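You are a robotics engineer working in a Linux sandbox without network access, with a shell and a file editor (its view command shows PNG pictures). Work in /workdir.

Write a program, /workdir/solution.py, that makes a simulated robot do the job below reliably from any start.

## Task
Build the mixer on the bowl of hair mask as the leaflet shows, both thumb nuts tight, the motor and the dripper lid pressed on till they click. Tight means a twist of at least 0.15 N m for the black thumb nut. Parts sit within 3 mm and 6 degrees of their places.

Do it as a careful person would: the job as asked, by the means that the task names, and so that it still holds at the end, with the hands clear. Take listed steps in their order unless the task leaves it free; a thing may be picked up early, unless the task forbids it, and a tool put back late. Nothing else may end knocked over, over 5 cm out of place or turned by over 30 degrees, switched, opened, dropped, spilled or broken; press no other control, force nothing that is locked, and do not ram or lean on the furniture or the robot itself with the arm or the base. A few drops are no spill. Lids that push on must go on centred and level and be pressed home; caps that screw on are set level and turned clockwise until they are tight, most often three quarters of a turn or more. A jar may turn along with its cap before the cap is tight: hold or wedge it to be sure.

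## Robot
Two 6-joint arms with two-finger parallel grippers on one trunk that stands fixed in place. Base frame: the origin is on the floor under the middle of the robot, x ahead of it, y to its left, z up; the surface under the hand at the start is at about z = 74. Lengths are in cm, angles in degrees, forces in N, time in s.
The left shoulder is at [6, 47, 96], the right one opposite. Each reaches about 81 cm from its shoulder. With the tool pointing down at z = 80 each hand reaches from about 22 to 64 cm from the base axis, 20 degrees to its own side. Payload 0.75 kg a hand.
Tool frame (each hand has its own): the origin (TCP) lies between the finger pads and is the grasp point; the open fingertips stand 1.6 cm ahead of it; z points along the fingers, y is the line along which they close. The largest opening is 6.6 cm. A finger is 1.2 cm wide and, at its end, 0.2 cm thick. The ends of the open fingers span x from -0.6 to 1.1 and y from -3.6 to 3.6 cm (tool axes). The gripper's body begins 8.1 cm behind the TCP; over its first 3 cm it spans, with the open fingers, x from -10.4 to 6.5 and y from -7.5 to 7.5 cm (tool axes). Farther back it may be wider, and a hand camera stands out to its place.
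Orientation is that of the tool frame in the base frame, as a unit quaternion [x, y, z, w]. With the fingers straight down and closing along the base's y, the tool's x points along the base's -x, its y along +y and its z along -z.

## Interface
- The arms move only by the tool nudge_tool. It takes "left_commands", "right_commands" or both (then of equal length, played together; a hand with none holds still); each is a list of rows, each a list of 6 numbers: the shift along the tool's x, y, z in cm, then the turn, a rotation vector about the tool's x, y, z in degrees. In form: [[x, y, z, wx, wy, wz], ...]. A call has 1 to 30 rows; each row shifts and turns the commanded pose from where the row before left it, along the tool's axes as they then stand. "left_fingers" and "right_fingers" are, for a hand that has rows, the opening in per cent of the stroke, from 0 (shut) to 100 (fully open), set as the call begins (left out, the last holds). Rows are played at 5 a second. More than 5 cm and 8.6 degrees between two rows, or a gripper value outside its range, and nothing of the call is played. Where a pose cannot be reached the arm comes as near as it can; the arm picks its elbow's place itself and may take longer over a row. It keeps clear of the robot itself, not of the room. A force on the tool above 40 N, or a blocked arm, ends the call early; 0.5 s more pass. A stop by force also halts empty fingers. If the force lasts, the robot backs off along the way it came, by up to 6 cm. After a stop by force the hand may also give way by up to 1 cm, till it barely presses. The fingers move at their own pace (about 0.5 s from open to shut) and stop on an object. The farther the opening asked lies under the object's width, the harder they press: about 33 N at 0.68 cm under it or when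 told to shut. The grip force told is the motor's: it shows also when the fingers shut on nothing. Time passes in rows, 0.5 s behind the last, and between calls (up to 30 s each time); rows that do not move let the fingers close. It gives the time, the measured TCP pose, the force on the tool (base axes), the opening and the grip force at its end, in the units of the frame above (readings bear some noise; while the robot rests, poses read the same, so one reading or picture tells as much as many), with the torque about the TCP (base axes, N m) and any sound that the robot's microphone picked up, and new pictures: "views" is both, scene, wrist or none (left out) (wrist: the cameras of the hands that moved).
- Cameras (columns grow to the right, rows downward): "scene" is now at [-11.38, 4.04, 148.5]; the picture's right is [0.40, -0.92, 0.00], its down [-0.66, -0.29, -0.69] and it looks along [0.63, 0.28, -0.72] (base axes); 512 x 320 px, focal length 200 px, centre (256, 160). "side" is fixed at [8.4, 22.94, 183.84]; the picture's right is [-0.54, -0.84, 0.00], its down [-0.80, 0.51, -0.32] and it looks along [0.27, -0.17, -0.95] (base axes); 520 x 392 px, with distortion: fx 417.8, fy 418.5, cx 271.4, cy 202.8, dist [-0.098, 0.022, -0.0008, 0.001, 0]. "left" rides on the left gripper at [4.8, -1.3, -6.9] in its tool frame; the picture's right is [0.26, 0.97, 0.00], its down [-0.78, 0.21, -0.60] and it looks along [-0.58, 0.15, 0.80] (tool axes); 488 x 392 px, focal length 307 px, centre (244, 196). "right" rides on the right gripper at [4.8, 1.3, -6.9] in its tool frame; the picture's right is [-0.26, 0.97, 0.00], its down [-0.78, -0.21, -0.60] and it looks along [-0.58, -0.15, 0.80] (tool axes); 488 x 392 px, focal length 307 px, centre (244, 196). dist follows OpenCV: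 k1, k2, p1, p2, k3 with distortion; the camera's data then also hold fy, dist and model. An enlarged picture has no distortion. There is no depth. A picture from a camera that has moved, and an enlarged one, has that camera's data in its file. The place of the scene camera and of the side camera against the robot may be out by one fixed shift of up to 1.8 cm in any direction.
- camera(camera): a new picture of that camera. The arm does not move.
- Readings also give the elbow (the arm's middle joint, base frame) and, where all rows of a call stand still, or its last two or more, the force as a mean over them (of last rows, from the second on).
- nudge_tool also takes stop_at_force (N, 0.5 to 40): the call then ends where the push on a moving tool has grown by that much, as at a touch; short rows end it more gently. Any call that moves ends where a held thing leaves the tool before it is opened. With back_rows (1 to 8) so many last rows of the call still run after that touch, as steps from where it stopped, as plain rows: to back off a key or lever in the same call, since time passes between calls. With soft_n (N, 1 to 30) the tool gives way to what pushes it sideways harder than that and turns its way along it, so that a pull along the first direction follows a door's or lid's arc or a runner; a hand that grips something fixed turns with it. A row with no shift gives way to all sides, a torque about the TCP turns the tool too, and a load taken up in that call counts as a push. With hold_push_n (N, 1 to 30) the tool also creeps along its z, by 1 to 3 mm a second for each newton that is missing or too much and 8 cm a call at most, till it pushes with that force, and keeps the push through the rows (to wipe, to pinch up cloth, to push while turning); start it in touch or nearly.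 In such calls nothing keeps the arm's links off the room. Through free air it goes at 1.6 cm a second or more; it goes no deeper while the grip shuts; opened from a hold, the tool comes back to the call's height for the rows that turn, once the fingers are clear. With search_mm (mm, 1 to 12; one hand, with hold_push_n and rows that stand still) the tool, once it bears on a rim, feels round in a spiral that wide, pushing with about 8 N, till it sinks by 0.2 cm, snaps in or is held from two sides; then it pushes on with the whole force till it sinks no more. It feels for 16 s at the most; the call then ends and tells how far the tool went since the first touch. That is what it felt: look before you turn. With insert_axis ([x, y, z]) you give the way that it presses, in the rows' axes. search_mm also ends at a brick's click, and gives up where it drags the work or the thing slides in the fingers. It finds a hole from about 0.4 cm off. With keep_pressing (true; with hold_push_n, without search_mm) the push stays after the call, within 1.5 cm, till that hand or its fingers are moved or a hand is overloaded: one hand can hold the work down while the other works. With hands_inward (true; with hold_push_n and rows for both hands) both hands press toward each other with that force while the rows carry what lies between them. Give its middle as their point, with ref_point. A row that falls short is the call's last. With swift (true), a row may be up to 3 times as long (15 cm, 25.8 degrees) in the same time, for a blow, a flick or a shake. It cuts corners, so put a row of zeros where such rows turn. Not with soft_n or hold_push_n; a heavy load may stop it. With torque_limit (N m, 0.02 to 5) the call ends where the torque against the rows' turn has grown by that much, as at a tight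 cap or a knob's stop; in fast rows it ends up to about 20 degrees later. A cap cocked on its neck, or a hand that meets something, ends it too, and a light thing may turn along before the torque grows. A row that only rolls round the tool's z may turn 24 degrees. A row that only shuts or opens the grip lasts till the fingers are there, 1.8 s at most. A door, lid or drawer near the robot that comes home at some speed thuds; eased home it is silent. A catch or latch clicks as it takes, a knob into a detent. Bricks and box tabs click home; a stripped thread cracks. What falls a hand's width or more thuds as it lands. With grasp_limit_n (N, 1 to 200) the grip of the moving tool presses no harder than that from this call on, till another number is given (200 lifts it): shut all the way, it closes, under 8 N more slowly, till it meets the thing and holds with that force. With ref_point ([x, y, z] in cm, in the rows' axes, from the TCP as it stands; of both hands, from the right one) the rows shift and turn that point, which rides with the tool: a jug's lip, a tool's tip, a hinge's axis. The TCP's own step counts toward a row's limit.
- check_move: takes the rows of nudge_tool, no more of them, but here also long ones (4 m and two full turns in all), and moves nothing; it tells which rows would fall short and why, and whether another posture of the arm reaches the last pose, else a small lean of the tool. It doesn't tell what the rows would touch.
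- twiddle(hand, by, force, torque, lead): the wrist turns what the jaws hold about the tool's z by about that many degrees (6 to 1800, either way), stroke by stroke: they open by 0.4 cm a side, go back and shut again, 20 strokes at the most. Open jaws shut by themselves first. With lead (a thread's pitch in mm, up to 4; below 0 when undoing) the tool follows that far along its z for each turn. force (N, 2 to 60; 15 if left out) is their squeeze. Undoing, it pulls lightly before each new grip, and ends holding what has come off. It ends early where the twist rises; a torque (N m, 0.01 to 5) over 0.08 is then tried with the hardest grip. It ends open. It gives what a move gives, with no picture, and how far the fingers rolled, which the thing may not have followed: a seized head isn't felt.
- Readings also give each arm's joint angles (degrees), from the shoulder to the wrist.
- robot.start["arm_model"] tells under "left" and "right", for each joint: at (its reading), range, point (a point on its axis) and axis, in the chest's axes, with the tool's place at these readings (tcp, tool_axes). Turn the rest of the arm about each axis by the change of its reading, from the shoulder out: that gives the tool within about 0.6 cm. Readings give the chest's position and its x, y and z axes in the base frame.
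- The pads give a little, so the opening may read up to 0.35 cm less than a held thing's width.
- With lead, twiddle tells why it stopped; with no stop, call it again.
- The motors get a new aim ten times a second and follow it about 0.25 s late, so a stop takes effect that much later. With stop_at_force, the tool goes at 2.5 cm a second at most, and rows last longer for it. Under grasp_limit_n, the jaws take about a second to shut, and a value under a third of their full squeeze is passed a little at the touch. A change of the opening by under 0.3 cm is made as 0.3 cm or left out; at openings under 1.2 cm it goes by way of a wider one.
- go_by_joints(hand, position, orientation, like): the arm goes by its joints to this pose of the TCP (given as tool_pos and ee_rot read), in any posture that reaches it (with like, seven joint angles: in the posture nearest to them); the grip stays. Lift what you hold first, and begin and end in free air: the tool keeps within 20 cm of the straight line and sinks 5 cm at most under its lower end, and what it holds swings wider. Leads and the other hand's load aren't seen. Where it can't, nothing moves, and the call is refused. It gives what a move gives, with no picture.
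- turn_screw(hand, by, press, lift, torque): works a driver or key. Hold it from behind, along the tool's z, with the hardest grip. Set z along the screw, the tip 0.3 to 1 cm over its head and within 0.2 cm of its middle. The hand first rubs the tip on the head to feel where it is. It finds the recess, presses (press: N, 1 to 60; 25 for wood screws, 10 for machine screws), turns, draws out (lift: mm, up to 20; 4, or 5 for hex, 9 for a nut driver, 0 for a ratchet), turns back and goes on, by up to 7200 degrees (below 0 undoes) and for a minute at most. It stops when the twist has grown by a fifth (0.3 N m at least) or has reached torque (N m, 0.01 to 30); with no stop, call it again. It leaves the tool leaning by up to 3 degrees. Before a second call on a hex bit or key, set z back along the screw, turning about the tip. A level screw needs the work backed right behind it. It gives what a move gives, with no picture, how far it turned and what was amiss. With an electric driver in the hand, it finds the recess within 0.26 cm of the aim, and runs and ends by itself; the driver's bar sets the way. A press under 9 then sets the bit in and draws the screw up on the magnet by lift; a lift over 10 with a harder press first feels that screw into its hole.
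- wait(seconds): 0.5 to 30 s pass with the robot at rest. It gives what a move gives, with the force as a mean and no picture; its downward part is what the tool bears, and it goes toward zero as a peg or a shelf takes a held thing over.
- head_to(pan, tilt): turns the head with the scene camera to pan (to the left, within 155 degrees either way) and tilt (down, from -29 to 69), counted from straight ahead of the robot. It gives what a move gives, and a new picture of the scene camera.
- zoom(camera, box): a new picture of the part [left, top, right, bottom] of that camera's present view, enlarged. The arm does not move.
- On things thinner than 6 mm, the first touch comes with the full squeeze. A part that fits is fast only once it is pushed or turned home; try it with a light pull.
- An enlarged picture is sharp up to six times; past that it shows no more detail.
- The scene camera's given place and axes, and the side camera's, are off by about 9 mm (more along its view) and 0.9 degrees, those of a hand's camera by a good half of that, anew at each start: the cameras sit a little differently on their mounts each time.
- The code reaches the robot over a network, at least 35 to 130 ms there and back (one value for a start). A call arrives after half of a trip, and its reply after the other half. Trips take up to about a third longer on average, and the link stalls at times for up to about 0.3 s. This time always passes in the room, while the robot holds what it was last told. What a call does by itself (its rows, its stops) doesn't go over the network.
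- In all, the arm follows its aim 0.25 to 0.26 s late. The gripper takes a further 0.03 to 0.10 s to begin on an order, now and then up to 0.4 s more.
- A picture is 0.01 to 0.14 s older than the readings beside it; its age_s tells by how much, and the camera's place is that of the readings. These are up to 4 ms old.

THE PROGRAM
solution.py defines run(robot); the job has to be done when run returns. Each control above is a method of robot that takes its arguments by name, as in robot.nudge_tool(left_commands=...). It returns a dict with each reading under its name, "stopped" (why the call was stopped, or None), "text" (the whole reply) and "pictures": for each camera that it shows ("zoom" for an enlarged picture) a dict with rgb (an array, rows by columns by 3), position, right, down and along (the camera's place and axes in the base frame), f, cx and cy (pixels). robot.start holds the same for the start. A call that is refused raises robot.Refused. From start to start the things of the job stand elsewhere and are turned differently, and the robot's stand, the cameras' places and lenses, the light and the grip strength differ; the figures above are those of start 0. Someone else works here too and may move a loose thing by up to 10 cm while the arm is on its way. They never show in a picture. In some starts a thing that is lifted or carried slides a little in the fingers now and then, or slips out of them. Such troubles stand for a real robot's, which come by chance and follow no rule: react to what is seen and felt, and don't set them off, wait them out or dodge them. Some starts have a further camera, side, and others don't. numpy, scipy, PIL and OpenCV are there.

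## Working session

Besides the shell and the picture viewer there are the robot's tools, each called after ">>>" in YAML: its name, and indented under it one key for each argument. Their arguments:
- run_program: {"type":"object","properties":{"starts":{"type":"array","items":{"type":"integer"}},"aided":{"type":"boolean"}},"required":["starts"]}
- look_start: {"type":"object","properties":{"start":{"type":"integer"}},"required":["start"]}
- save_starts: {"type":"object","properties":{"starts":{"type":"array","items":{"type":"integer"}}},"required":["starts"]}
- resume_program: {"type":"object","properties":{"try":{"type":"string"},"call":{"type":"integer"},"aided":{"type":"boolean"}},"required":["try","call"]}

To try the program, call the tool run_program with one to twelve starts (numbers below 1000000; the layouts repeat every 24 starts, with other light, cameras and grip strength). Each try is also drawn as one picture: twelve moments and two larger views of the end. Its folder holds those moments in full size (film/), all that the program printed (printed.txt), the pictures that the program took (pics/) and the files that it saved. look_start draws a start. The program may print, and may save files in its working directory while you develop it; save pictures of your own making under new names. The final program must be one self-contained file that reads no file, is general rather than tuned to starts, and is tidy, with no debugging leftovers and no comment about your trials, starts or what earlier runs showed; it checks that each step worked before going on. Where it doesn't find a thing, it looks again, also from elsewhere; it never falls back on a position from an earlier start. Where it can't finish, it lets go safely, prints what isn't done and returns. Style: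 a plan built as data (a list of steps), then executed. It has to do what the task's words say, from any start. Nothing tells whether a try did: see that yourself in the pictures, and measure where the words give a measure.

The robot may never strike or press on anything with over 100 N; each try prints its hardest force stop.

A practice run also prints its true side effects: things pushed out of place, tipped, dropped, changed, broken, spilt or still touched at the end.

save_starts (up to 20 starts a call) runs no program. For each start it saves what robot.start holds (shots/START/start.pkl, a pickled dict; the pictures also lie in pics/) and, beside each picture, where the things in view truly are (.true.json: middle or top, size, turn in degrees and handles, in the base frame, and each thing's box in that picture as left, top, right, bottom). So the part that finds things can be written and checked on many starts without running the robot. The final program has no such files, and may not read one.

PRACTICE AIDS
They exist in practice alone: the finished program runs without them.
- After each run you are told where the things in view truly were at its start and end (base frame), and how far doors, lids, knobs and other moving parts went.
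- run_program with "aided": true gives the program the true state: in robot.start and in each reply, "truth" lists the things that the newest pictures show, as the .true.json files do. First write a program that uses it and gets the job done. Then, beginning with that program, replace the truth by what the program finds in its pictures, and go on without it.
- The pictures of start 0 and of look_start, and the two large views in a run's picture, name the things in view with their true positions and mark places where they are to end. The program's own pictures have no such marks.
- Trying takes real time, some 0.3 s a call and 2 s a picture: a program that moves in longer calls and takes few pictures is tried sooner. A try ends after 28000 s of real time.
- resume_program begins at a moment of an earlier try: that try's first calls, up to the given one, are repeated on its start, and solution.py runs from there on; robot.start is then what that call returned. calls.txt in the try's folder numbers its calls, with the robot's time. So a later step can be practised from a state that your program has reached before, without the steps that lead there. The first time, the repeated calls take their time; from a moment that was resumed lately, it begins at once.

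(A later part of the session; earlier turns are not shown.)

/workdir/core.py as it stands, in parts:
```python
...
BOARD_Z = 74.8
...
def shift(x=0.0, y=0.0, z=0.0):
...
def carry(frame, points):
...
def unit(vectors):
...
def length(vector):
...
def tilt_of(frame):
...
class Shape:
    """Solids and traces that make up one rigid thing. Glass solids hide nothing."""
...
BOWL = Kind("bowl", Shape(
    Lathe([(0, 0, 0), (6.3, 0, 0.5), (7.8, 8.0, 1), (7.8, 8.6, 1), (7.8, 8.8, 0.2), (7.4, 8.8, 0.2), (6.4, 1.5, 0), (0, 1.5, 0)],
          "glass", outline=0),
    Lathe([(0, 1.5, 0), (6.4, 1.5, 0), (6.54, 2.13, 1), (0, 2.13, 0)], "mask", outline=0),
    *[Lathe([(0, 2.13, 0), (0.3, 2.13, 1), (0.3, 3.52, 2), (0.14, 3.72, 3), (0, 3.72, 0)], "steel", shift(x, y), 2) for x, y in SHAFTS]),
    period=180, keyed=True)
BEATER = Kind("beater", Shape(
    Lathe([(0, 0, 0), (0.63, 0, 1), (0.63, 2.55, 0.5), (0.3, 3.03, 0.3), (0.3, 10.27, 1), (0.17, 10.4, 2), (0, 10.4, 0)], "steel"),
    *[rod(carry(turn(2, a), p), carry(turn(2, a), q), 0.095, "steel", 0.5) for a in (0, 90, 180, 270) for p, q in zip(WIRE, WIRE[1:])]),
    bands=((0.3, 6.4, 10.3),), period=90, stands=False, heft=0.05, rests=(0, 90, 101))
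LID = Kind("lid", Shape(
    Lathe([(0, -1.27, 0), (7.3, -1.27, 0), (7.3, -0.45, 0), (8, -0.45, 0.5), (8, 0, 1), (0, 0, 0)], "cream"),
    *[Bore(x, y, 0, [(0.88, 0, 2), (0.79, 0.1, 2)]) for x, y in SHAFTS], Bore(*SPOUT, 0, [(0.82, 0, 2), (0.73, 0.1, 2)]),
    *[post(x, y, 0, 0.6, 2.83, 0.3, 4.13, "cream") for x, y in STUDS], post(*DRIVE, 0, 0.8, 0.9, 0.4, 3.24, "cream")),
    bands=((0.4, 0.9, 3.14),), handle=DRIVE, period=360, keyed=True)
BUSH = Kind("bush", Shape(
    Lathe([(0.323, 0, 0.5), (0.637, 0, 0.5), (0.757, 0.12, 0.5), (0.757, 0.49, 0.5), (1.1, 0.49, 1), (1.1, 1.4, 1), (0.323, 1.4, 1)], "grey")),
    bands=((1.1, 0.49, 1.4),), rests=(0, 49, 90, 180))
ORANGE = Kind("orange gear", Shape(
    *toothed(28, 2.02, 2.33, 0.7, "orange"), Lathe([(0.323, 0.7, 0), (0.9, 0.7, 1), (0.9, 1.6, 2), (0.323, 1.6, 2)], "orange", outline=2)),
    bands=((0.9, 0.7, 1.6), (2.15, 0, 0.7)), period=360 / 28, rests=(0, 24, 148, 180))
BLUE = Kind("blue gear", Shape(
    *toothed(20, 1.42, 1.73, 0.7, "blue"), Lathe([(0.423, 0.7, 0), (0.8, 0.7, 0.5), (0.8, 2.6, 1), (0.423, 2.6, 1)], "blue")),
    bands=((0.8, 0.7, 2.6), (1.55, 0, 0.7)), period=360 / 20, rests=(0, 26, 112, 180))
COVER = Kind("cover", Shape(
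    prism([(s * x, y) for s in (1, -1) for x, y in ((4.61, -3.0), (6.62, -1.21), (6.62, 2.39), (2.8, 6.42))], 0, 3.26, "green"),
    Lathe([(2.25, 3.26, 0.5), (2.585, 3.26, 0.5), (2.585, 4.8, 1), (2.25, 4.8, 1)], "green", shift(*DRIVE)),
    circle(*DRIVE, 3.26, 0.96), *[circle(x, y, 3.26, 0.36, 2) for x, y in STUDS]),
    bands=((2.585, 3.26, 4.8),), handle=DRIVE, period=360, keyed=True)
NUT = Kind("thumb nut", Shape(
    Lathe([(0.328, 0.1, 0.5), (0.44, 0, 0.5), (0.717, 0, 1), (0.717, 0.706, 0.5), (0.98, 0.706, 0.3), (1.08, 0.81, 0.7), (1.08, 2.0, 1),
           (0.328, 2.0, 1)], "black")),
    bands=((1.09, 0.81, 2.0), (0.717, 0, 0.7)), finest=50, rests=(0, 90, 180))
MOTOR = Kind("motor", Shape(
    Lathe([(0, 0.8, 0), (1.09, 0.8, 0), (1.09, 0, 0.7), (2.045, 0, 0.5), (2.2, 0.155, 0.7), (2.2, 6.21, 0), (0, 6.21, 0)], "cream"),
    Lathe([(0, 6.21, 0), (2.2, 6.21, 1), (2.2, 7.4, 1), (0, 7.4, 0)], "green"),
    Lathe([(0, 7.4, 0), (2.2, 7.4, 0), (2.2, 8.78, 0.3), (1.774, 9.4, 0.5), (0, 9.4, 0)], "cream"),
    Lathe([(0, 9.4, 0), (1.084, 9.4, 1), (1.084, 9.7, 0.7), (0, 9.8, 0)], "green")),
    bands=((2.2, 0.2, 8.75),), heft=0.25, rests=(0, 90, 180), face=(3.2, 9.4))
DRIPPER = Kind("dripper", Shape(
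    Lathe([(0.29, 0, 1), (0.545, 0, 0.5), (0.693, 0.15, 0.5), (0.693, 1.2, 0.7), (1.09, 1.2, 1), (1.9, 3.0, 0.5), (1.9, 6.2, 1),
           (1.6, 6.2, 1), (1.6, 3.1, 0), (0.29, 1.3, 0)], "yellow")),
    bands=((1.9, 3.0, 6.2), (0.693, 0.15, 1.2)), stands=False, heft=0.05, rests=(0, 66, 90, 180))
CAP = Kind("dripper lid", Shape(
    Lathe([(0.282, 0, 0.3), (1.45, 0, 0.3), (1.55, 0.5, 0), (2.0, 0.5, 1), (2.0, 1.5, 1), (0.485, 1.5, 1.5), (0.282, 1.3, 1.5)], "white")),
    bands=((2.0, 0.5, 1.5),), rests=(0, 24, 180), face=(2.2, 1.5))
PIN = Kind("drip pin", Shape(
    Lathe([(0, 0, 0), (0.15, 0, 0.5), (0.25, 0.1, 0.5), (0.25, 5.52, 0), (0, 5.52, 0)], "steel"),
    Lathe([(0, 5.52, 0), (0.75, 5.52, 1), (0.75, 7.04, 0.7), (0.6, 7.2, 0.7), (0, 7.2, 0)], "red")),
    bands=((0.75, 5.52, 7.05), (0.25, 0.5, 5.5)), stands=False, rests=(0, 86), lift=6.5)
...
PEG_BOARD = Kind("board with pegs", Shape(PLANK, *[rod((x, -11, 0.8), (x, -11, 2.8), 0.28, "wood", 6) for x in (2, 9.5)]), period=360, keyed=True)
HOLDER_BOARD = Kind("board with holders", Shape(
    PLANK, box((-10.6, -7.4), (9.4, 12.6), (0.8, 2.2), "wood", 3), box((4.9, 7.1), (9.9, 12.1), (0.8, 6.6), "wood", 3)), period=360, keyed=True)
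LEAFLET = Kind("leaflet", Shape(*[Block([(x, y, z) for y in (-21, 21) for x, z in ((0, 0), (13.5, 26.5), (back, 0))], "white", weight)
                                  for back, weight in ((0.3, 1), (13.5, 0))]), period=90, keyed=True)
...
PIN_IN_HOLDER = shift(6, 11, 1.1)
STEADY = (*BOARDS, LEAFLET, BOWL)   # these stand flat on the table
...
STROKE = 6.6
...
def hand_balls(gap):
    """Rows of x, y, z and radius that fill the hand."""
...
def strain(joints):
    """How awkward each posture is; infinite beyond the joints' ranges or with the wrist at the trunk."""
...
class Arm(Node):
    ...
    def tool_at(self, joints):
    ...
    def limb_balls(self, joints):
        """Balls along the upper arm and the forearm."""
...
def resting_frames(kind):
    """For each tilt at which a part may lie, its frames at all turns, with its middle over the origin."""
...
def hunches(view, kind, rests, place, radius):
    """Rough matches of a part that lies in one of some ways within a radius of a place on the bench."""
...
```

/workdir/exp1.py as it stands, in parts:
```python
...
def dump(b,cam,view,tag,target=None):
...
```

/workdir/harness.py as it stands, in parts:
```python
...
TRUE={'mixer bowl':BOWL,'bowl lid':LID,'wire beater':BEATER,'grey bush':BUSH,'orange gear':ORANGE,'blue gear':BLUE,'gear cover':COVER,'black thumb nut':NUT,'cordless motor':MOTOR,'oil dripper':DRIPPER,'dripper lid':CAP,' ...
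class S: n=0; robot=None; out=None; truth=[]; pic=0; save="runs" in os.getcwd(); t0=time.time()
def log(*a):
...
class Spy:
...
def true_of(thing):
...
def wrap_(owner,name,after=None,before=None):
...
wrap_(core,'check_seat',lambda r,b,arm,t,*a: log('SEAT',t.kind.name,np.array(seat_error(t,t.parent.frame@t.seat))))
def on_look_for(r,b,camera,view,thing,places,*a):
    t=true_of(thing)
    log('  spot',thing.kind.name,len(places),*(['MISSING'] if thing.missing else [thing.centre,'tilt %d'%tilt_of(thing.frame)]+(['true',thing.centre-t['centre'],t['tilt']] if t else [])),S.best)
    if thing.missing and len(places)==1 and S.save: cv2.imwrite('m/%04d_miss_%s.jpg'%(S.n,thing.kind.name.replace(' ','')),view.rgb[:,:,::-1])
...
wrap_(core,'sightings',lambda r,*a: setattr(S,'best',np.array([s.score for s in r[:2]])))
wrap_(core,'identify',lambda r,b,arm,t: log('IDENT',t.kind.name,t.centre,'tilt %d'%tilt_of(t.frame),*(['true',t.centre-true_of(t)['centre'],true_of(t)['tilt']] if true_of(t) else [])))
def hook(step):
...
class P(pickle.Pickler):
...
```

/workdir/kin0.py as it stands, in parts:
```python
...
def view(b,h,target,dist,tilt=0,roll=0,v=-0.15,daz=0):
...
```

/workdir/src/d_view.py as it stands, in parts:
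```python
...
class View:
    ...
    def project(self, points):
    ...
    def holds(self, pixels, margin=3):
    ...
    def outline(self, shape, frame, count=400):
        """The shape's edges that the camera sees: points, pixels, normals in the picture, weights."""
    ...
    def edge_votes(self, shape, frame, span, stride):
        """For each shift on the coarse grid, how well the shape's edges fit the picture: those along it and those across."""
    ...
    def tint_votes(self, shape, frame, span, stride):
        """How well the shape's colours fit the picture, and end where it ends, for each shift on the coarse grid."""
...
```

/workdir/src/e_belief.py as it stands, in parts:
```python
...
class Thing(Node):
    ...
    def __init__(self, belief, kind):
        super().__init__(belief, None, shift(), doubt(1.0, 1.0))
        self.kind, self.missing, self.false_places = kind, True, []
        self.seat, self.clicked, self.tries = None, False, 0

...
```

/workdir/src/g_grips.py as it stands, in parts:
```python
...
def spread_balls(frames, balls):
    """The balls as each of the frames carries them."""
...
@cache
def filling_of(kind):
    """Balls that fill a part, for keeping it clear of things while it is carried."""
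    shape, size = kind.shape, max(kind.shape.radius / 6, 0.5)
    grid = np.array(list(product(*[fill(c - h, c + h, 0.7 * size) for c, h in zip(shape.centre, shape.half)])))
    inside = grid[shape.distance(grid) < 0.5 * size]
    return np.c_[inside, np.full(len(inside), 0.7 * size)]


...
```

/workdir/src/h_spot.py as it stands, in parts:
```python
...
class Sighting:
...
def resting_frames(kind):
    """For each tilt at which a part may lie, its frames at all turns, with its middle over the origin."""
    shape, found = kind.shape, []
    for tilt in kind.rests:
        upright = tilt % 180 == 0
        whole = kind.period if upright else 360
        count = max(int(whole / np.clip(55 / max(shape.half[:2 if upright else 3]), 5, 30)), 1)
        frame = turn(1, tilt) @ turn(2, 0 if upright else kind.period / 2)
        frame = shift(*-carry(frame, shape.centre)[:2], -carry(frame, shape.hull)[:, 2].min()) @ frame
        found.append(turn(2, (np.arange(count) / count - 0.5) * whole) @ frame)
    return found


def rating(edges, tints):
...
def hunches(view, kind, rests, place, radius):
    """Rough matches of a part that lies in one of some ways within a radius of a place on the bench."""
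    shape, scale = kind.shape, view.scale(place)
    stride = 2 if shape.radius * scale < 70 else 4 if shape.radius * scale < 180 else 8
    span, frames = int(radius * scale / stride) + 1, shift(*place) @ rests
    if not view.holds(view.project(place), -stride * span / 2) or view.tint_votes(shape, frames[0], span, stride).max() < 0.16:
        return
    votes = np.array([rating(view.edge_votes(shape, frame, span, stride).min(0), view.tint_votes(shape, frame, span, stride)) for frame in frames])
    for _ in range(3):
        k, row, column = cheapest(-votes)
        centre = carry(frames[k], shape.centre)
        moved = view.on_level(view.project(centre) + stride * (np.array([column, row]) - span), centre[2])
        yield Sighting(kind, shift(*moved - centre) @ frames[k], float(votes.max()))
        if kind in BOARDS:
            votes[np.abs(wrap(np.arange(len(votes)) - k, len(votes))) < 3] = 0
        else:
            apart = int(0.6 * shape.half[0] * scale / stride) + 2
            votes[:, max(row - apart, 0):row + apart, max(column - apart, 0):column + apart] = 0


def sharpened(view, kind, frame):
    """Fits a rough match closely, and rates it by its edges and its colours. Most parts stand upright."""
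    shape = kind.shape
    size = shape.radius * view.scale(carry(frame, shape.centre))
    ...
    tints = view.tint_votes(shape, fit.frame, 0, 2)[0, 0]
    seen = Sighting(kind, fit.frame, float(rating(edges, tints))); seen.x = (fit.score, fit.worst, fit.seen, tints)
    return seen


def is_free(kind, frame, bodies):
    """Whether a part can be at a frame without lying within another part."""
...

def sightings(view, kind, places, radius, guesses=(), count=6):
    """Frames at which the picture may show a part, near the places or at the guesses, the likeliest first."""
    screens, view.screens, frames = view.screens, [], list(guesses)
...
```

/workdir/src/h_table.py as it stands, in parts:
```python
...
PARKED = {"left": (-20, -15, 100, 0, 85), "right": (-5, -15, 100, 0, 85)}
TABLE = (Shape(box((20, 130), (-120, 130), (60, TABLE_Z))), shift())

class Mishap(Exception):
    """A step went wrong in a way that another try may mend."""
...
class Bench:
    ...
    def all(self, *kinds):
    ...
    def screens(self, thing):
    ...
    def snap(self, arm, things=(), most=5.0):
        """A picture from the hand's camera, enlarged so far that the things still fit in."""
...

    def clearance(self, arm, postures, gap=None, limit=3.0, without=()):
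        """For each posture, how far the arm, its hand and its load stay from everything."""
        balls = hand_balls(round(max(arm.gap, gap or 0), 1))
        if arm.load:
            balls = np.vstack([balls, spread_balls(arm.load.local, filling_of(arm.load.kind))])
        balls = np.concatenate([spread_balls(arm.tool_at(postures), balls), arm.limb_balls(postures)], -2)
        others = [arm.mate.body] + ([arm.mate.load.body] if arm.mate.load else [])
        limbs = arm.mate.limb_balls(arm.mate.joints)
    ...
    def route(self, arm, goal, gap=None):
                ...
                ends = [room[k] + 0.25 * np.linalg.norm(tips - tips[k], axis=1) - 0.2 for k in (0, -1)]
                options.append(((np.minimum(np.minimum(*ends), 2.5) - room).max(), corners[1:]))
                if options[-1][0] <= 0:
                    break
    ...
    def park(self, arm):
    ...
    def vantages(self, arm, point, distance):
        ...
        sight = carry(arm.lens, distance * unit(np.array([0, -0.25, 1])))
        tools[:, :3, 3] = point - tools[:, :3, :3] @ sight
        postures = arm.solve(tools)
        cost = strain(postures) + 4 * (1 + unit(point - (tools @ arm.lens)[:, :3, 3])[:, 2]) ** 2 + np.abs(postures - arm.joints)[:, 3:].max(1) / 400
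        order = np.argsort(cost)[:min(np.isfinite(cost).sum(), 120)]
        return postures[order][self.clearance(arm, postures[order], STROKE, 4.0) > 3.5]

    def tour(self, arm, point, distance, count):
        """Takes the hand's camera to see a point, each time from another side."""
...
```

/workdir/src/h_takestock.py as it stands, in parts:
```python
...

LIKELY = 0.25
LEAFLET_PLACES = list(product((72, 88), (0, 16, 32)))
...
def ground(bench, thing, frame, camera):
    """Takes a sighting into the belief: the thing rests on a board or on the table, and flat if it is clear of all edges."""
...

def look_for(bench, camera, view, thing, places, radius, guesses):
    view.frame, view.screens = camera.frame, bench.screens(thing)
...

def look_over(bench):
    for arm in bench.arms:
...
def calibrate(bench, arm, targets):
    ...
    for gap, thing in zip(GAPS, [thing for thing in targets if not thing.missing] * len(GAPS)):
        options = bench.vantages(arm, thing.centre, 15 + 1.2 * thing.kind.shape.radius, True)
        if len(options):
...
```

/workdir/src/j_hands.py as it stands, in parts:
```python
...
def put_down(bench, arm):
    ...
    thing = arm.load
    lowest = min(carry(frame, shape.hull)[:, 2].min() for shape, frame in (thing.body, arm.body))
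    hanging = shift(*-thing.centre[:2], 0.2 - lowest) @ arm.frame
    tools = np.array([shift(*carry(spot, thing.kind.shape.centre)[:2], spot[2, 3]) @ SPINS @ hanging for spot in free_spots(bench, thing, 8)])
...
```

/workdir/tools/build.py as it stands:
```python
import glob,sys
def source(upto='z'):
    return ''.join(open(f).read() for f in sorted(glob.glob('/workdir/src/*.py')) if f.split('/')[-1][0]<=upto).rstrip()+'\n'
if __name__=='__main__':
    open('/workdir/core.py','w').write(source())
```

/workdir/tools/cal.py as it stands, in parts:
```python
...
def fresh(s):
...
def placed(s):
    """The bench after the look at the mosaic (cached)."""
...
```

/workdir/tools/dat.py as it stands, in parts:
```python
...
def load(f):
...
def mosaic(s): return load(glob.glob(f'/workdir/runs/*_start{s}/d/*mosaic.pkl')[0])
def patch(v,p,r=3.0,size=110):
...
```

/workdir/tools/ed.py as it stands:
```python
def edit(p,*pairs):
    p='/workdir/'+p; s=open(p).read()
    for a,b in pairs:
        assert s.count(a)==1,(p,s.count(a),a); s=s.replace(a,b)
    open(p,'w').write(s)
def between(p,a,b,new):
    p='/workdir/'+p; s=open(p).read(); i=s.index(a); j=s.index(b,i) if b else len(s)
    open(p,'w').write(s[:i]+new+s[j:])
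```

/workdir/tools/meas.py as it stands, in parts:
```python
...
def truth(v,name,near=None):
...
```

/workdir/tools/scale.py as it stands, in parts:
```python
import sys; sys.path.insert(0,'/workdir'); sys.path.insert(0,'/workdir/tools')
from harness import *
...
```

```bash
cd /workdir && python3 - <<'E'
import sys; sys.path.insert(0,'tools')
from ed import *
edit('src/h_spot.py',
("""    votes = np.array([rating(view.edge_votes(shape, frame, span, stride).min(0), view.tint_votes(shape, frame, span, stride)) for frame in frames])
""","""    blend = np.mean if kind is BEATER else np.min
    votes = np.array([rating(blend(view.edge_votes(shape, frame, span, stride), 0), view.tint_votes(shape, frame, span, stride))
                      for frame in frames])
"""),
("""    seen = Sighting(kind, fit.frame, float(rating(edges, tints))); seen.x = (fit.score, fit.worst, fit.seen, tints)
    return seen
""","""    return Sighting(kind, fit.frame, float(rating(edges, tints)))
"""),
("guesses=(), count=6","guesses=(), count=8"),
("np.clip(55 / max(shape.half[:2 if upright else 3]), 5, 30)","np.clip(40 / max(shape.half[:2 if upright else 3]), 5, 30)"))
edit('src/e_belief.py',("""self.kind, self.missing, self.false_places = kind, True, []""","""self.kind, self.missing, self.false_places, self.leads = kind, True, [], []"""))
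between('src/h_takestock.py','LIKELY =','GAPS =','''LIKELY = {HOLDER_BOARD: 0.15, PEG_BOARD: 0.15, LEAFLET: 0.15, BOWL: 0.2, ORANGE: 0.25, BLUE: 0.25, PIN: 0.25}
RIVALS = ((HOLDER_BOARD,), (PEG_BOARD,), (LEAFLET,), (BOWL, LID, COVER, MOTOR, DRIPPER), (ORANGE, BLUE, CAP, NUT, BUSH, PIN), (BEATER,))
LEAFLET_PLACES = list(product((72, 88), (0, 16, 32)))
''')
between('src/h_takestock.py','def look_for(','def look_over(','''def home_of(bench, thing):
    """Where a thing was last seen, or else the board that its like lie on."""
    return thing.centre if thing.centre[2] > 50 else bench.boards[thing.kind in (BEATER, BUSH, LID)].centre


def look_for(bench, camera, view, things, found):
    """Shares sightings out among missing things, the likeliest first. The rest are kept as leads."""
    def worth(thing, seen):
        centre = carry(seen.frame, thing.kind.shape.centre)
        astray = length((centre - home_of(bench, thing))[:2]) * (thing.kind not in STEADY)
        doubted = sum(length(centre[:2] - place) < 3 for place in thing.false_places)
        return seen.score - 0.25 * np.clip((astray - 22) / 20, 0, 1) - 0.0001 * astray - 0.08 * doubted

    offers = [(worth(thing, seen), thing, seen) for thing in things for seen in found if seen.kind is thing.kind]
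    for score, thing, seen in sorted(offers, key=lambda offer: -offer[0]):
        if thing.missing and is_free(thing.kind, seen.frame, bench.screens(thing)):
            if score > LIKELY.get(thing.kind, 0.3):
                ground(bench, thing, seen.frame, camera)
            elif score > 0.17 and camera is bench.head:
                thing.leads.append(carry(seen.frame, thing.kind.shape.centre))


def review(bench, camera, view):
    """Checks the loose parts that a picture should show, and then looks for all that is missing."""
    view.frame = camera.frame
    for thing in bench.things:
        if thing.parent is None and not thing.missing and thing.kind not in STEADY:
            view.screens = []
            whole = view.outline(*thing.body)[3].sum()
            view.screens = bench.screens(thing)
            if view.holds(view.project(carry(thing.frame, thing.kind.shape.hull))).all() and view.outline(*thing.body)[3].sum() > 0.75 * whole:
                thing.missing = True
                look_for(bench, camera, view, [thing], sightings(view, thing.kind, [thing.centre], 2.0, [thing.frame], 3))
    spacing = 16 if camera is bench.head else 6
    places = [(x, y) for x in range(23 + spacing // 2, 73, spacing) for y in range(-46 + spacing // 2, 82, spacing)]
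    for kinds in RIVALS:
        view.screens, missing, found = bench.screens(None), [thing for thing in bench.all(*kinds) if thing.missing], []
        for kind in dict.fromkeys(thing.kind for thing in missing):
            guesses = [bench.boards[0].frame @ PIN_IN_HOLDER] * (kind is PIN)
            found += sightings(view, kind, LEAFLET_PLACES if kind is LEAFLET else places, 0.6 * spacing, guesses)
        look_for(bench, camera, view, missing, found)


def search(bench, thing):
    """Looks for a missing thing with the hands' cameras: where it seemed to be, then ever farther from its home."""
    home, leads, thing.leads = home_of(bench, thing), thing.leads[:2], []
    points = sorted(product((32, 46, 60), range(-34, 72, 15), (BOARD_Z,)), key=lambda point: length(home - point))
    for point in map(np.array, leads + [home] + points):
        arm = bench.left if point[1] > 5 else bench.right
        if thing.missing and not arm.load:
            bench.park(arm.mate)
            for _ in bench.tour(arm, point, 21, 1):
                review(bench, arm.camera, bench.snap(arm))
    if thing.missing:
        raise Mishap(f"the {thing.kind.name} is not to be found")


''')
edit('src/h_takestock.py',("15 + 1.2 * thing.kind.shape.radius, True)","15 + 1.2 * thing.kind.shape.radius)"))
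edit('src/h_table.py',
("""        tools[:, :3, 3] = point - tools[:, :3, :3] @ sight
""","""        tools[:, :3, 3] = point - tools[:, :3, :3] @ sight
        back = unit((tools @ arm.lens)[:, :3, 3] - point)
        low = np.maximum(SAFE_Z - lowest(spread_balls(tools, hand_balls(STROKE))), 0)
        tools[:, :3, 3] += back * (low / np.maximum(back[:, 2], 0.3))[:, None]
"""),
("""        cost = strain(postures) + 4 * (1 + unit(point - (tools @ arm.lens)[:, :3, 3])[:, 2]) ** 2 + np.abs(postures - arm.joints)[:, 3:].max(1) / 400
""","""        cost = strain(postures) + 4 * (1 - back[:, 2]) ** 2 + low / 20 + np.abs(postures - arm.joints)[:, 3:].max(1) / 400
"""),
("TABLE = (Shape(","SAFE_Z = 87.0   # above all loose parts, wherever they may have got to\nTABLE = (Shape("),
("""        balls = hand_balls(round(max(arm.gap, gap or 0), 1))
        if arm.load:
            balls = np.vstack([balls, spread_balls(arm.load.local, filling_of(arm.load.kind))])
        balls = np.concatenate([spread_balls(arm.tool_at(postures), balls), arm.limb_balls(postures)], -2)
""","""        balls = self.swept(arm, postures, gap)
"""),
("""    def clearance(self,""","""    def swept(self, arm, postures, gap):
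        \"\"\"For each posture, balls that fill the arm, its hand and its load.\"\"\"
        balls = hand_balls(round(max(arm.gap, gap or 0), 1))
        if arm.load:
            balls = np.vstack([balls, spread_balls(arm.load.local, filling_of(arm.load.kind))])
        return np.concatenate([spread_balls(arm.tool_at(postures), balls), arm.limb_balls(postures)], -2)

    def clearance(self,"""),
("""                options.append(((np.minimum(np.minimum(*ends), 2.5) - room).max(), corners[1:]))
""","""                low = lowest(self.swept(arm, way, gap))
                floors = [low[k] + np.linalg.norm((tips - tips[k])[:, :2], axis=1) - 4 for k in (0, -1)]
                dip = min(0.1 * (np.minimum(np.minimum(*floors), SAFE_Z - 1) - low).max(), 0.5)
                options.append((max((np.minimum(np.minimum(*ends), 2.5) - room).max(), dip), corners[1:]))
"""))
edit('src/g_grips.py',("""@cache
def filling_of""","""def lowest(balls):
    return (balls[..., 2] - balls[..., 3]).min(-1)


@cache
def filling_of"""))
edit('src/j_hands.py',("""    lowest = min(carry(frame, shape.hull)[:, 2].min() for shape, frame in (thing.body, arm.body))
    hanging = shift(*-thing.centre[:2], 0.2 - lowest) @ arm.frame""","""    bottom = min(carry(frame, shape.hull)[:, 2].min() for shape, frame in (thing.body, arm.body))
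    hanging = shift(*-thing.centre[:2], 0.2 - bottom) @ arm.frame"""))
between('harness.py','def on_look_for',"wrap_(core,'identify'",'''def on_look_for(r,b,camera,view,things,found):
    for thing in things:
        t=true_of(thing); sc=np.array([s.score for s in found if s.kind is thing.kind][:3])
        if thing.missing and len(things)>1 and camera is not b.head and not (sc>0.2).any(): continue
        log('  spot',thing.kind.name,*(['MISSING'] if thing.missing else [thing.centre,'tilt %d'%tilt_of(thing.frame)]+(['true',thing.centre-t['centre'],t['tilt']] if t else [])),sc)
        if thing.missing and len(things)==1 and S.save: cv2.imwrite('m/%04d_miss_%s.jpg'%(S.n,thing.kind.name.replace(' ','')),view.rgb[:,:,::-1])
wrap_(core,'look_for',on_look_for)
''')
E
grep -n "is_free" -A4 src/h_spot.py | head -12; python3 tools/build.py; cat > tools/rev.py <<'E'
"""review() on the dumped mosaics against the truth."""
from cal import *
for s in map(int,sys.argv[1:]):
    b,v,D,pics=fresh(s); S.truth=D['truth']; S.out=open(f'/workdir/v/rev{s}.txt','w')
    for t in b.things: t.leads=[]; t.false_places=[]
    t0=time.time(); review(b,b.head,v); t0=time.time()-t0
    with open(f'/workdir/v/rev{s}.pkl','wb') as o: P(o).dump(b)
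    c=b.all(COVER)[0]; off=c.centre-true_of(c)['centre']; bad=[]
    for t in b.things:
        if t.missing: bad.append('%s MISSING leads %s'%(t.kind.name,np.array(t.leads[:2]).round().tolist()))
        elif t.kind in TRUE.values():
            T=true_of(t)
            if T is None: bad.append('%s notruth %s'%(t.kind.name,t.centre)); continue
            e=t.centre-T['centre']-off
            if length(e[:2])>2.5: bad.append('%s WRONG %s'%(t.kind.name,t.centre))
            elif abs(min(tilt_of(t.frame),180-tilt_of(t.frame))-min(T['tilt'],180-T['tilt']))>20: bad.append('%s tilt %d/%d'%(t.kind.name,tilt_of(t.frame),T['tilt']))
    print(s,'%.0fs'%t0,bad,flush=True)
E
(python3 tools/rev.py 24 25 26 27 28 29 > /tmp/r1 2>&1 &  python3 tools/rev.py 30 31 32 33 34 35 > /tmp/r2 2>&1; wait); cat /tmp/r1 /tmp/r2
```

```text
62:def is_free(kind, frame, bodies):
63-    """Whether a part can be at a frame without lying within another part."""
64-    parts = [body for body in bodies if PLANK not in body[0].solids or kind in BOARDS]
65-    return np.mean(room_for(spread_balls(frame, filling_of(kind) * (1, 1, 1, 0))[:, None], parts) < 0.3) < 0.35
66-
--
78:            if len(chosen) < count and all(length(way) > 0.3 * kind.shape.radius for way in apart) and is_free(kind, hunch.frame, screens):
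79-                chosen.append(hunch.frame)
80-        frames += chosen
81-    view.screens = screens
82-    found = [sharpened(view, kind, frame) for frame in frames]
83:    return sorted((seen for seen in found if is_free(kind, seen.frame, screens)), key=lambda seen: -seen.score)
24 53s ['drip pin WRONG [ 57.86 -18.15  75.42]']
25 51s ['blue gear tilt 106/31', 'beater WRONG [30.72 74.51 79.2 ]']
26 54s []
27 50s []
28 50s []
29 49s []
30 52s ['beater MISSING leads [[52.0, 39.0, 76.0], [29.0, 69.0, 81.0]]', 'beater MISSING leads [[52.0, 39.0, 76.0], [29.0, 69.0, 81.0]]']
31 53s []
32 53s ['drip pin WRONG [ 61.93 -13.92  75.56]']
33 49s []
34 49s []
35 50s []
```

```bash
cd /workdir && grep -h "pin\|beater" v/rev24.txt v/rev25.txt v/rev30.txt v/rev32.txt v/rev26.txt v/rev27.txt; grep -h "pin" v/rev*.txt | cut -c1-150; cat > /tmp/b.py <<'E'
import sys; sys.path.insert(0,'/workdir/tools')
from cal import *
ims=[]
for s,n in ((24,PIN),(32,PIN),(25,BEATER),(30,BEATER)):
    b,D,_=placed(s); v,d=mosaic(s)
    for t in d['truth']:
        if TRUE.get(t['name']) is n: print(s,t['centre'],t['tilt']); c=np.array(t['centre'])
    ims.append(patch(v,c if s!=25 else np.array([32,68,78.]),9 if n is PIN else 16,350))
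    if s==30:
        v.screens=[x for x in b.screens(None)]
        for rests in resting_frames(BEATER):
            for pl in ((31,74),(31,58),(47,74)):
                print(pl,[(carry(h.frame,BEATER.shape.centre).round(),round(h.score,2)) for h in hunches(v,BEATER,rests,np.r_[pl,BOARD_Z],9.6)])
        for x in sightings(v,BEATER,[(31,74)],9.6): print(carry(x.frame,BEATER.shape.centre),tilt_of(x.frame),x.score)
        print(b.boards[1].centre)
cv2.imwrite('v/a.png',np.hstack(ims)[:,:,::-1])
E
python3 /tmp/b.py
```

```text
   0   spot drip pin [ 57.86 -18.15  75.42] tilt 86 true [ 0.56 -0.05 -3.28] 0 [0.65 0.55 0.55]
   0   spot beater [33.91 37.29 80.01] tilt 0 true [-1.09 -0.11  0.01] 0 [0.56 0.49 0.25]
   0   spot beater [33.91 37.29 80.01] tilt 0 true [-1.09 -0.11  0.01] 0 [0.56 0.49 0.25]
   0   spot drip pin [ 55.6  -15.82  78.4 ] tilt 0 true [ 0.7  -0.52 -0.3 ] 0 [0.64 0.64 0.43]
   0   spot beater [30.72 74.51 79.2 ] tilt 0 true [0.72 2.51 0.  ] 0 [0.51 0.46 0.3 ]
   0   spot beater [39.77 64.69 80.  ] tilt 0 true [0.97 2.19 0.  ] 0 [0.51 0.46 0.3 ]
   0   spot drip pin [ 54.54 -11.33  78.4 ] tilt 0 true [-0.96  1.17 -0.3 ] 0 [0.57 0.56 0.39]
   0   spot beater MISSING [0.26 0.24 0.24]
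   0   spot beater MISSING [0.26 0.24 0.24]
   0   spot drip pin [ 61.93 -13.92  75.56] tilt 90 true [ 1.43 -1.42 -3.14] 0 [0.58 0.53 0.53]
   0   spot beater [31.36 59.98 79.2 ] tilt 0 true [-1.64 -2.72  0.  ] 0 [0.44 0.42 0.38]
   0   spot beater [31.36 59.98 79.2 ] tilt 0 true [-1.64 -2.72  0.  ] 0 [0.44 0.42 0.38]
   0   spot drip pin [ 57.57 -20.5   78.4 ] tilt 0 true [ 0.87  1.   -0.3 ] 0 [0.58 0.57 0.42]
   0   spot beater [36.91 57.83 80.01] tilt 0 true [1.21 1.83 0.01] 0 [0.5  0.47 0.32]
   0   spot beater [32.72 34.22 80.01] tilt 0 true [1.02 1.32 0.01] 0 [0.5  0.47 0.32]
   0   spot drip pin [ 60.28 -27.63  78.4 ] tilt 0 true [-0.22 -0.13 -0.3 ] 0 [0.62 0.55 0.49]
   0   spot beater [47.55 48.73 80.01] tilt 0 true [-0.55 -0.37  0.01] 0 [0.51 0.32 0.32]
   0   spot beater [47.55 48.73 80.01] tilt 0 true [-0.55 -0.37  0.01] 0 [0.51 0.32 0.32]
   0   spot drip pin [ 57.86 -18.15  75.42] tilt 86 true [ 0.56 -0.05 -3.28] 0 [0.65 0.55 0.55]
   0   spot drip pin [ 55.6  -15.82  78.4 ] tilt 0 true [ 0.7  -0.52 -0.3 ] 0 [0.64 0.64 0.43]
   0   spot drip pin [ 57.57 -20.5   78.4 ] tilt 0 true [ 0.87  1.   -0.3 ] 0 [0.58 0.57 0.42]
   0   spot drip pin [ 60.28 -27.63  78.4 ] tilt 0 true [-0.22 -0.13 -0.3 ] 0 [0.62 0.55 0.49]
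   0   spot drip pin [ 60.61 -19.17  78.4 ] tilt 0 true [-1.29 -0.17 -0.3 ] 0 [0.55 0.55 0.48]
   0   spot drip pin [ 56.09 -13.77  78.4 ] tilt 0 true [ 0.59 -1.27 -0.3 ] 0 [0.66 0.6  0.44]
   0   spot drip pin [ 54.54 -11.33  78.4 ] tilt 0 true [-0.96  1.17 -0.3 ] 0 [0.57 0.56 0.39]
   0   spot drip pin [ 54.09 -17.49  78.4 ] tilt 0 true [-1.41  0.01 -0.3 ] 0 [0.57 0.56 0.48]
   0   spot drip pin [ 61.93 -13.92  75.56] tilt 90 true [ 1.43 -1.42 -3.14] 0 [0.58 0.53 0.53]
   0   spot drip pin [ 53.26 -17.21  78.4 ] tilt 0 true [-1.24  0.69 -0.3 ] 0 [0.55 0.55 0.36]
   0   spot drip pin [ 61.75 -17.04  78.4 ] tilt 0 true [ 1.95  0.06 -0.3 ] 0 [0.58 0.57 0.47]
   0   spot drip pin [ 52.11 -26.2   78.4 ] tilt 0 true [-2.79  1.3  -0.3 ] 0 [0.57 0.53 0.4 ]
24 [57.3, -18.1, 78.7] 0
32 [60.5, -12.5, 78.7] 0
25 [30.0, 72.0, 79.2] 0
25 [38.8, 62.5, 80.0] 0
30 [34.3, 71.9, 75.6] 89
30 [31.8, 73.8, 75.5] 89
(31, 74) [(array([30., 70., 80.]), 0.24), (array([30., 68., 80.]), 0.2), (array([30., 72., 80.]), 0.19)]
(31, 58) [(array([31., 68., 80.]), 0.21), (array([28., 65., 80.]), 0.16), (array([28., 63., 80.]), 0.15)]
(47, 74) [(array([57., 74., 80.]), 0.16), (array([61., 78., 80.]), 0.15), (array([35., 74., 80.]), 0.13)]
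(31, 74) [(array([37., 79., 76.]), 0.29), (array([41., 80., 76.]), 0.26), (array([33., 72., 76.]), 0.26)]
(31, 58) [(array([27., 60., 76.]), 0.24), (array([27., 58., 76.]), 0.23), (array([27., 55., 76.]), 0.22)]
(47, 74) [(array([58., 78., 76.]), 0.25), (array([41., 80., 76.]), 0.22), (array([49., 80., 76.]), 0.22)]
(31, 74) [(array([38., 79., 76.]), 0.34), (array([43., 80., 76.]), 0.28), (array([40., 80., 76.]), 0.28)]
(31, 58) [(array([32., 69., 76.]), 0.24), (array([32., 67., 76.]), 0.23), (array([21., 62., 76.]), 0.22)]
(47, 74) [(array([59., 79., 76.]), 0.23), (array([52., 79., 76.]), 0.23), (array([38., 78., 76.]), 0.22)]
[34.68 74.11 74.39] 87.59284973038947 0.34321752190589905
[29.41 69.46 80.53] 2.666302887316578 0.21479499340057373
[30.47 68.29 79.71] 3.3298809383447923 0.2094610631465912
[41.   79.92 76.25] 88.26408691836434 0.1985318660736084
[40.4  79.7  76.47] 106.12187643417995 0.197262704372406
[29.46 71.91 79.97] 2.2314475327196095 0.18685615062713623
[37.07 79.29 76.09] 100.9313144076575 0.17262712121009827
[43.9  80.96 75.54] 100.69787355416942 0.15935170650482178
[36.73 78.82 76.52] 99.88731689558023 0.15306639671325684
[43.89 53.5  75.4 ]
```

View /workdir/v/a.png

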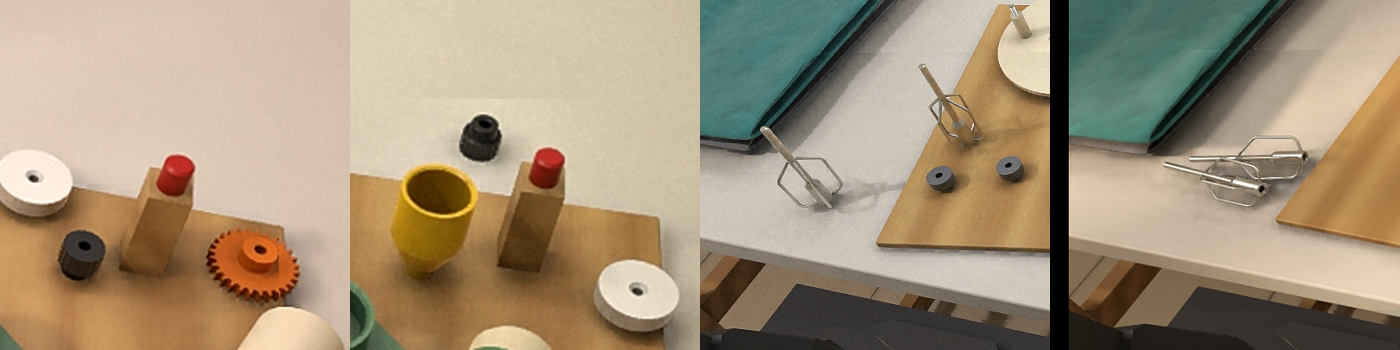

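```bash
cd /workdir && python3 - <<'E'
import sys; sys.path.insert(0,'tools')
from ed import *
edit('src/h_takestock.py',
("""            guesses = [bench.boards[0].frame @ PIN_IN_HOLDER] * (kind is PIN)
            found += sightings(view, kind, LEAFLET_PLACES if kind is LEAFLET else places, 0.6 * spacing, guesses)
""","""            held = [seen for seen in sightings(view, PIN, [], 0, [bench.boards[0].frame @ PIN_IN_HOLDER] * (kind is PIN)) if seen.score > 0.35]
            found += held or sightings(view, kind, LEAFLET_PLACES if kind is LEAFLET else places, 0.6 * spacing)
"""))
edit('src/h_spot.py',("    for _ in range(3):\n        k, row","    for _ in range(4):\n        k, row"),("guesses=(), count=8","guesses=(), count=10"))
E
python3 tools/build.py; cat > solution.py <<'E'
import sys; sys.path.insert(0,'/workdir')
from harness import *
def run(robot): core.run(Spy(robot))
E
```

```text
(no output)
```

>>> run_program:
  starts: [24,26,28,31]
  aided: true

```text
start 24: the program ran to its end; ended at 1905 s after 1077 calls; force stops 0; side effects: none; picture: runs/040_start24/film.png
truly, at the start (base frame, cm): mixer bowl middle [46.6, 19.0, 78.4], turned -99.0 degrees; wire beater middle [34.2, 56.9, 80.0], turned -25.0 degrees; grey bush middle [27.8, 43.2, 74.9], turned -39.0 degrees; orange gear middle [33.9, -25.6, 75.4], turned 122.0 degrees; wire beater middle [35.0, 37.4, 80.0], turned -135.0 degrees; grey bush middle [41.6, 59.8, 75.5], turned -95.0 degrees; orange gear middle [57.9, -23.8, 75.6], turned 105.0 degrees; bowl lid middle [50.5, 39.7, 77.5], turned 78.0 degrees; blue gear middle [37.4, -6.7, 76.1], turned 91.0 degrees; gear cover middle [45.4, -6.2, 77.2], turned -92.0 degrees; oil dripper middle [57.8, 2.2, 77.1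], turned 139.0 degrees; red drip pin middle [57.3, -18.1, 78.7], turned -92.0 degrees; black thumb nut middle [55.7, -14.8, 75.8], turned -109.0 degrees; black thumb nut middle [37.0, -1.3, 75.8], turned -4.0 degrees; cordless motor middle [47.2, -23.2, 77.0], turned 74.0 degrees; dripper lid middle [60.6, -12.1, 75.5], turned -97.0 degrees
truly, at the end (base frame, cm): mixer bowl middle [46.6, 18.7, 78.4], turned -97.0 degrees; wire beater middle [46.4, 16.4, 80.5], turned -78.0 degrees; grey bush middle [46.4, 16.4, 83.5], turned 42.0 degrees; orange gear middle [46.4, 16.3, 85.0], turned 36.0 degrees; wire beater middle [47.0, 20.8, 80.5], turned -154.0 degrees; grey bush middle [47.1, 20.7, 83.5], turned -138.0 degrees; orange gear middle [47.2, 20.7, 85.0], turned 108.0 degrees; bowl lid middle [46.8, 18.5, 84.7], turned -102.0 degrees; blue gear middle [50.2, 16.6, 85.5], turned 145.0 degrees; gear cover middle [48.4, 18.2, 85.8], turned -102.0 degrees; oil dripper middle [57.8, 2.2, 77.1], turned 139.0 degrees; red drip pin middle [57.3, -18.1, 78.7], turned -92.0 degrees; black thumb nut middle [48.3, 23.8, 87.6], turned 173.0 degrees; black thumb nut middle [46.0, 13.1, 87.6], turned 150.0 degrees; cordless motor middle [50.2, 16.6, 91.5], turned 100.0 degrees; dripper lid middle [60.6, -12.1, 75.5], turned -97.0 degrees
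beater 1: the beater is not where it was thought to be
orange gear 1: the lid is not where it was thought to be
orange gear 1: the lid is not where it was thought to be
orange gear 1: the lid is not where it was thought to be
dripper: the dripper lies otherwise than it seemed
dripper: the dripper lies otherwise than it seemed
dripper: the dripper lies otherwise than it seemed
dripper: the dripper lies otherwise than it seemed
dripper: the dripper lies otherwise than it seemed
dripper: the dripper lies otherwise than it seemed
dripper: the dripper lies otherwise than it seemed
dripper: the dripper lies otherwise than it seemed
Not done: dripper, dripper lid, dripper lid clicked, drip pin

start 26: the program ran to its end; ended at 1294 s after 755 calls; force stops 0; side effects: none; picture: runs/040_start26/film.png
truly, at the start (base frame, cm): mixer bowl middle [42.6, 12.9, 78.4], turned -102.0 degrees; wire beater middle [35.7, 56.0, 80.0], turned -148.0 degrees; grey bush middle [45.3, 55.4, 75.5], turned 71.0 degrees; orange gear middle [46.7, -20.3, 75.6], turned -141.0 degrees; wire beater middle [31.7, 32.9, 80.0], turned 174.0 degrees; grey bush middle [55.8, 47.2, 75.5], turned -53.0 degrees; orange gear middle [37.5, -11.4, 75.6], turned -7.0 degrees; bowl lid middle [47.2, 34.5, 77.5], turned 2.0 degrees; blue gear middle [39.4, -5.7, 76.1], turned 30.0 degrees; gear cover middle [48.0, -5.5, 77.2], turned -93.0 degrees; oil dripper middle [58.2, -26.7, 77.9], turned -79.0 degrees; red drip pin middle [56.7, -21.5, 78.7], turned -92.0 degrees; black thumb nut middle [42.9, -30.9, 75.0], turned 135.0 degrees; black thumb nut middle [32.3, -24.7, 75.8], turned -4.0 degrees; cordless motor middle [50.0, -28.1, 77.0], turned 142.0 degrees; dripper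 lid middle [39.4, -21.5, 75.5], turned 140.0 degrees
truly, at the end (base frame, cm): mixer bowl middle [42.7, 12.9, 78.4], turned -102.0 degrees; wire beater middle [43.3, 15.1, 80.5], turned 154.0 degrees; grey bush middle [43.4, 15.1, 83.5], turned -35.0 degrees; orange gear middle [42.2, 10.8, 85.0], turned -35.0 degrees; wire beater middle [42.2, 10.8, 80.5], turned -178.0 degrees; grey bush middle [42.2, 10.8, 83.5], turned -70.0 degrees; orange gear middle [43.4, 15.2, 85.0], turned 146.0 degrees; bowl lid middle [42.8, 13.0, 84.7], turned -106.0 degrees; blue gear middle [46.0, 10.8, 85.5], turned 44.0 degrees; gear cover middle [44.5, 12.5, 85.8], turned -106.0 degrees; oil dripper middle [58.2, -26.7, 77.9], turned -79.0 degrees; red drip pin middle [56.7, -21.5, 78.7], turned -92.0 degrees; black thumb nut middle [54.7, -0.8, 75.1], turned -94.0 degrees; black thumb nut middle [41.6, 7.6, 87.6], turned 92.0 degrees; cordless motor middle [49.7, -27.9, 77.0], turned 144.0 degrees; dripper lid middle [39.4, -21.5, 75.5], turned 140.0 degrees
beater 1: the beater is not where it was thought to be
orange gear 1: the orange gear is not where it was thought to be
thumb nut 2: the thumb nut is not where it was thought to be
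thumb nut 2: no way to take the thumb nut
thumb nut 2: no way to take the thumb nut
thumb nut 2: no way to take the thumb nut
thumb nut 2: no way to take the thumb nut
thumb nut 2: no way to take the thumb nut
thumb nut 2: no way to take the thumb nut
thumb nut 2: no way to take the thumb nut
Not done: thumb nut 2, thumb nut 2 tight, thumb nut 1 still tight, lid square on the bowl, motor, motor clicked, dripper, dripper lid, dripper lid clicked, drip pin

start 28: the program ran to its end; ended at 1779 s after 1023 calls; force stops 0; side effects: none; picture: runs/040_start28/film.png
truly, at the start (base frame, cm): mixer bowl middle [49.3, 14.9, 78.4], turned 76.0 degrees; wire beater middle [48.6, 54.0, 80.0], turned 137.0 degrees; grey bush middle [31.6, 56.0, 75.0], turned 80.0 degrees; orange gear middle [36.3, -7.0, 75.6], turned -120.0 degrees; wire beater middle [39.2, 46.9, 80.0], turned -99.0 degrees; grey bush middle [42.2, 54.2, 75.5], turned 108.0 degrees; orange gear middle [39.9, -16.1, 75.6], turned -39.0 degrees; bowl lid middle [54.0, 38.5, 77.5], turned -90.0 degrees; blue gear middle [42.9, -25.6, 76.1], turned 81.0 degrees; gear cover middle [48.9, -8.3, 77.2], turned -86.0 degrees; oil dripper middle [60.9, -31.8, 75.9], turned -177.0 degrees; red drip pin middle [61.9, -19.0, 78.7], turned -86.0 degrees; black thumb nut middle [65.6, -25.2, 75.8], turned 44.0 degrees; black thumb nut middle [56.3, -10.8, 75.8], turned -2.0 degrees; cordless motor middle [50.5, -23.4, 77.0], turned -2.0 degrees; dripper lid middle [61.4, -11.5, 75.5], turned -86.0 degrees
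truly, at the end (base frame, cm): mixer bowl middle [49.4, 14.9, 78.4], turned 76.0 degrees; wire beater middle [50.0, 16.9, 80.5], turned 96.0 degrees; grey bush middle [50.0, 16.8, 83.5], turned 155.0 degrees; orange gear middle [50.1, 16.8, 85.0], turned -145.0 degrees; wire beater middle [48.8, 12.7, 80.5], turned -141.0 degrees; grey bush middle [48.8, 12.6, 83.5], turned 72.0 degrees; orange gear middle [48.7, 12.6, 85.0], turned 94.0 degrees; bowl lid middle [49.4, 14.7, 84.7], turned 72.0 degrees; blue gear middle [46.2, 17.1, 85.5], turned 27.0 degrees; gear cover middle [47.8, 15.2, 85.8], turned 72.0 degrees; oil dripper middle [54.6, 13.0, 85.2], turned -3.0 degrees; red drip pin middle [54.6, 13.1, 87.4], turned 12.0 degrees; black thumb nut middle [47.3, 9.6, 87.6], turned -107.0 degrees; black thumb nut middle [50.7, 20.1, 87.6], turned 123.0 degrees; cordless motor middle [46.2, 17.0, 91.5], turned 8.0 degrees; dripper lid middle [54.6, 13.0, 88.6], turned -71.0 degrees
beater 1: the beater is not where it was thought to be
beater 2: the beater can't be made out in the hand
bush 1: the bush is not where it was thought to be
cover: the cover can't be made out in the hand
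The mixer is built.

start 31: the program ran to its end; ended at 1697 s after 1012 calls; force stops 0; side effects: none; picture: runs/040_start31/film.png
truly, at the start (base frame, cm): mixer bowl middle [49.4, 17.8, 78.4], turned 67.0 degrees; wire beater middle [29.9, 45.0, 80.0], turned 109.0 degrees; grey bush middle [30.7, 61.3, 74.8], turned 106.0 degrees; orange gear middle [30.9, -7.8, 75.6], turned -85.0 degrees; wire beater middle [39.7, 58.6, 80.0], turned 14.0 degrees; grey bush middle [38.7, 35.9, 75.5], turned 96.0 degrees; orange gear middle [28.4, -26.2, 75.3], turned 168.0 degrees; bowl lid middle [51.8, 41.5, 77.5], turned 84.0 degrees; blue gear middle [46.2, -25.9, 75.8], turned -122.0 degrees; gear cover middle [43.2, -6.0, 77.2], turned -90.0 degrees; oil dripper middle [53.2, 1.6, 77.9], turned -1.0 degrees; red drip pin middle [55.5, -17.5, 78.7], turned -90.0 degrees; black thumb nut middle [60.8, -6.2, 75.0], turned -19.0 degrees; black thumb nut middle [51.6, -4.5, 75.8], turned 134.0 degrees; cordless motor middle [58.1, -26.6, 76.7], turned -20.0 degrees; dripper lid middle [30.7, 3.0, 75.2], turned 92.0 degrees
truly, at the end (base frame, cm): mixer bowl middle [49.4, 17.7, 78.4], turned 66.0 degrees; grey bush middle [48.6, 15.7, 83.5], turned -11.0 degrees; orange gear middle [50.6, 19.6, 85.0], turned -114.0 degrees; wire beater middle [50.4, 19.6, 80.5], turned -16.0 degrees; grey bush middle [50.6, 19.6, 83.5], turned 97.0 degrees; orange gear middle [48.5, 15.7, 85.0], turned 66.0 degrees; bowl lid middle [49.6, 17.6, 84.7], turned 61.0 degrees; blue gear middle [46.9, 20.6, 85.5], turned -134.0 degrees; gear cover middle [48.1, 18.5, 85.8], turned 61.0 degrees; oil dripper middle [54.4, 14.9, 85.2], turned 6.0 degrees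; red drip pin middle [54.3, 14.9, 87.4], turned 74.0 degrees; black thumb nut middle [46.5, 13.0, 87.6], turned -88.0 degrees; black thumb nut middle [51.9, 22.6, 87.6], turned -18.0 degrees; cordless motor middle [46.9, 20.5, 91.5], turned -121.0 degrees; dripper lid middle [54.4, 14.9, 88.6], turned 26.0 degrees; parts board middle [45.0, 46.5, 75.4], turned -92.0 degrees
beater 1: the beater is not where it was thought to be
The mixer is built.
```

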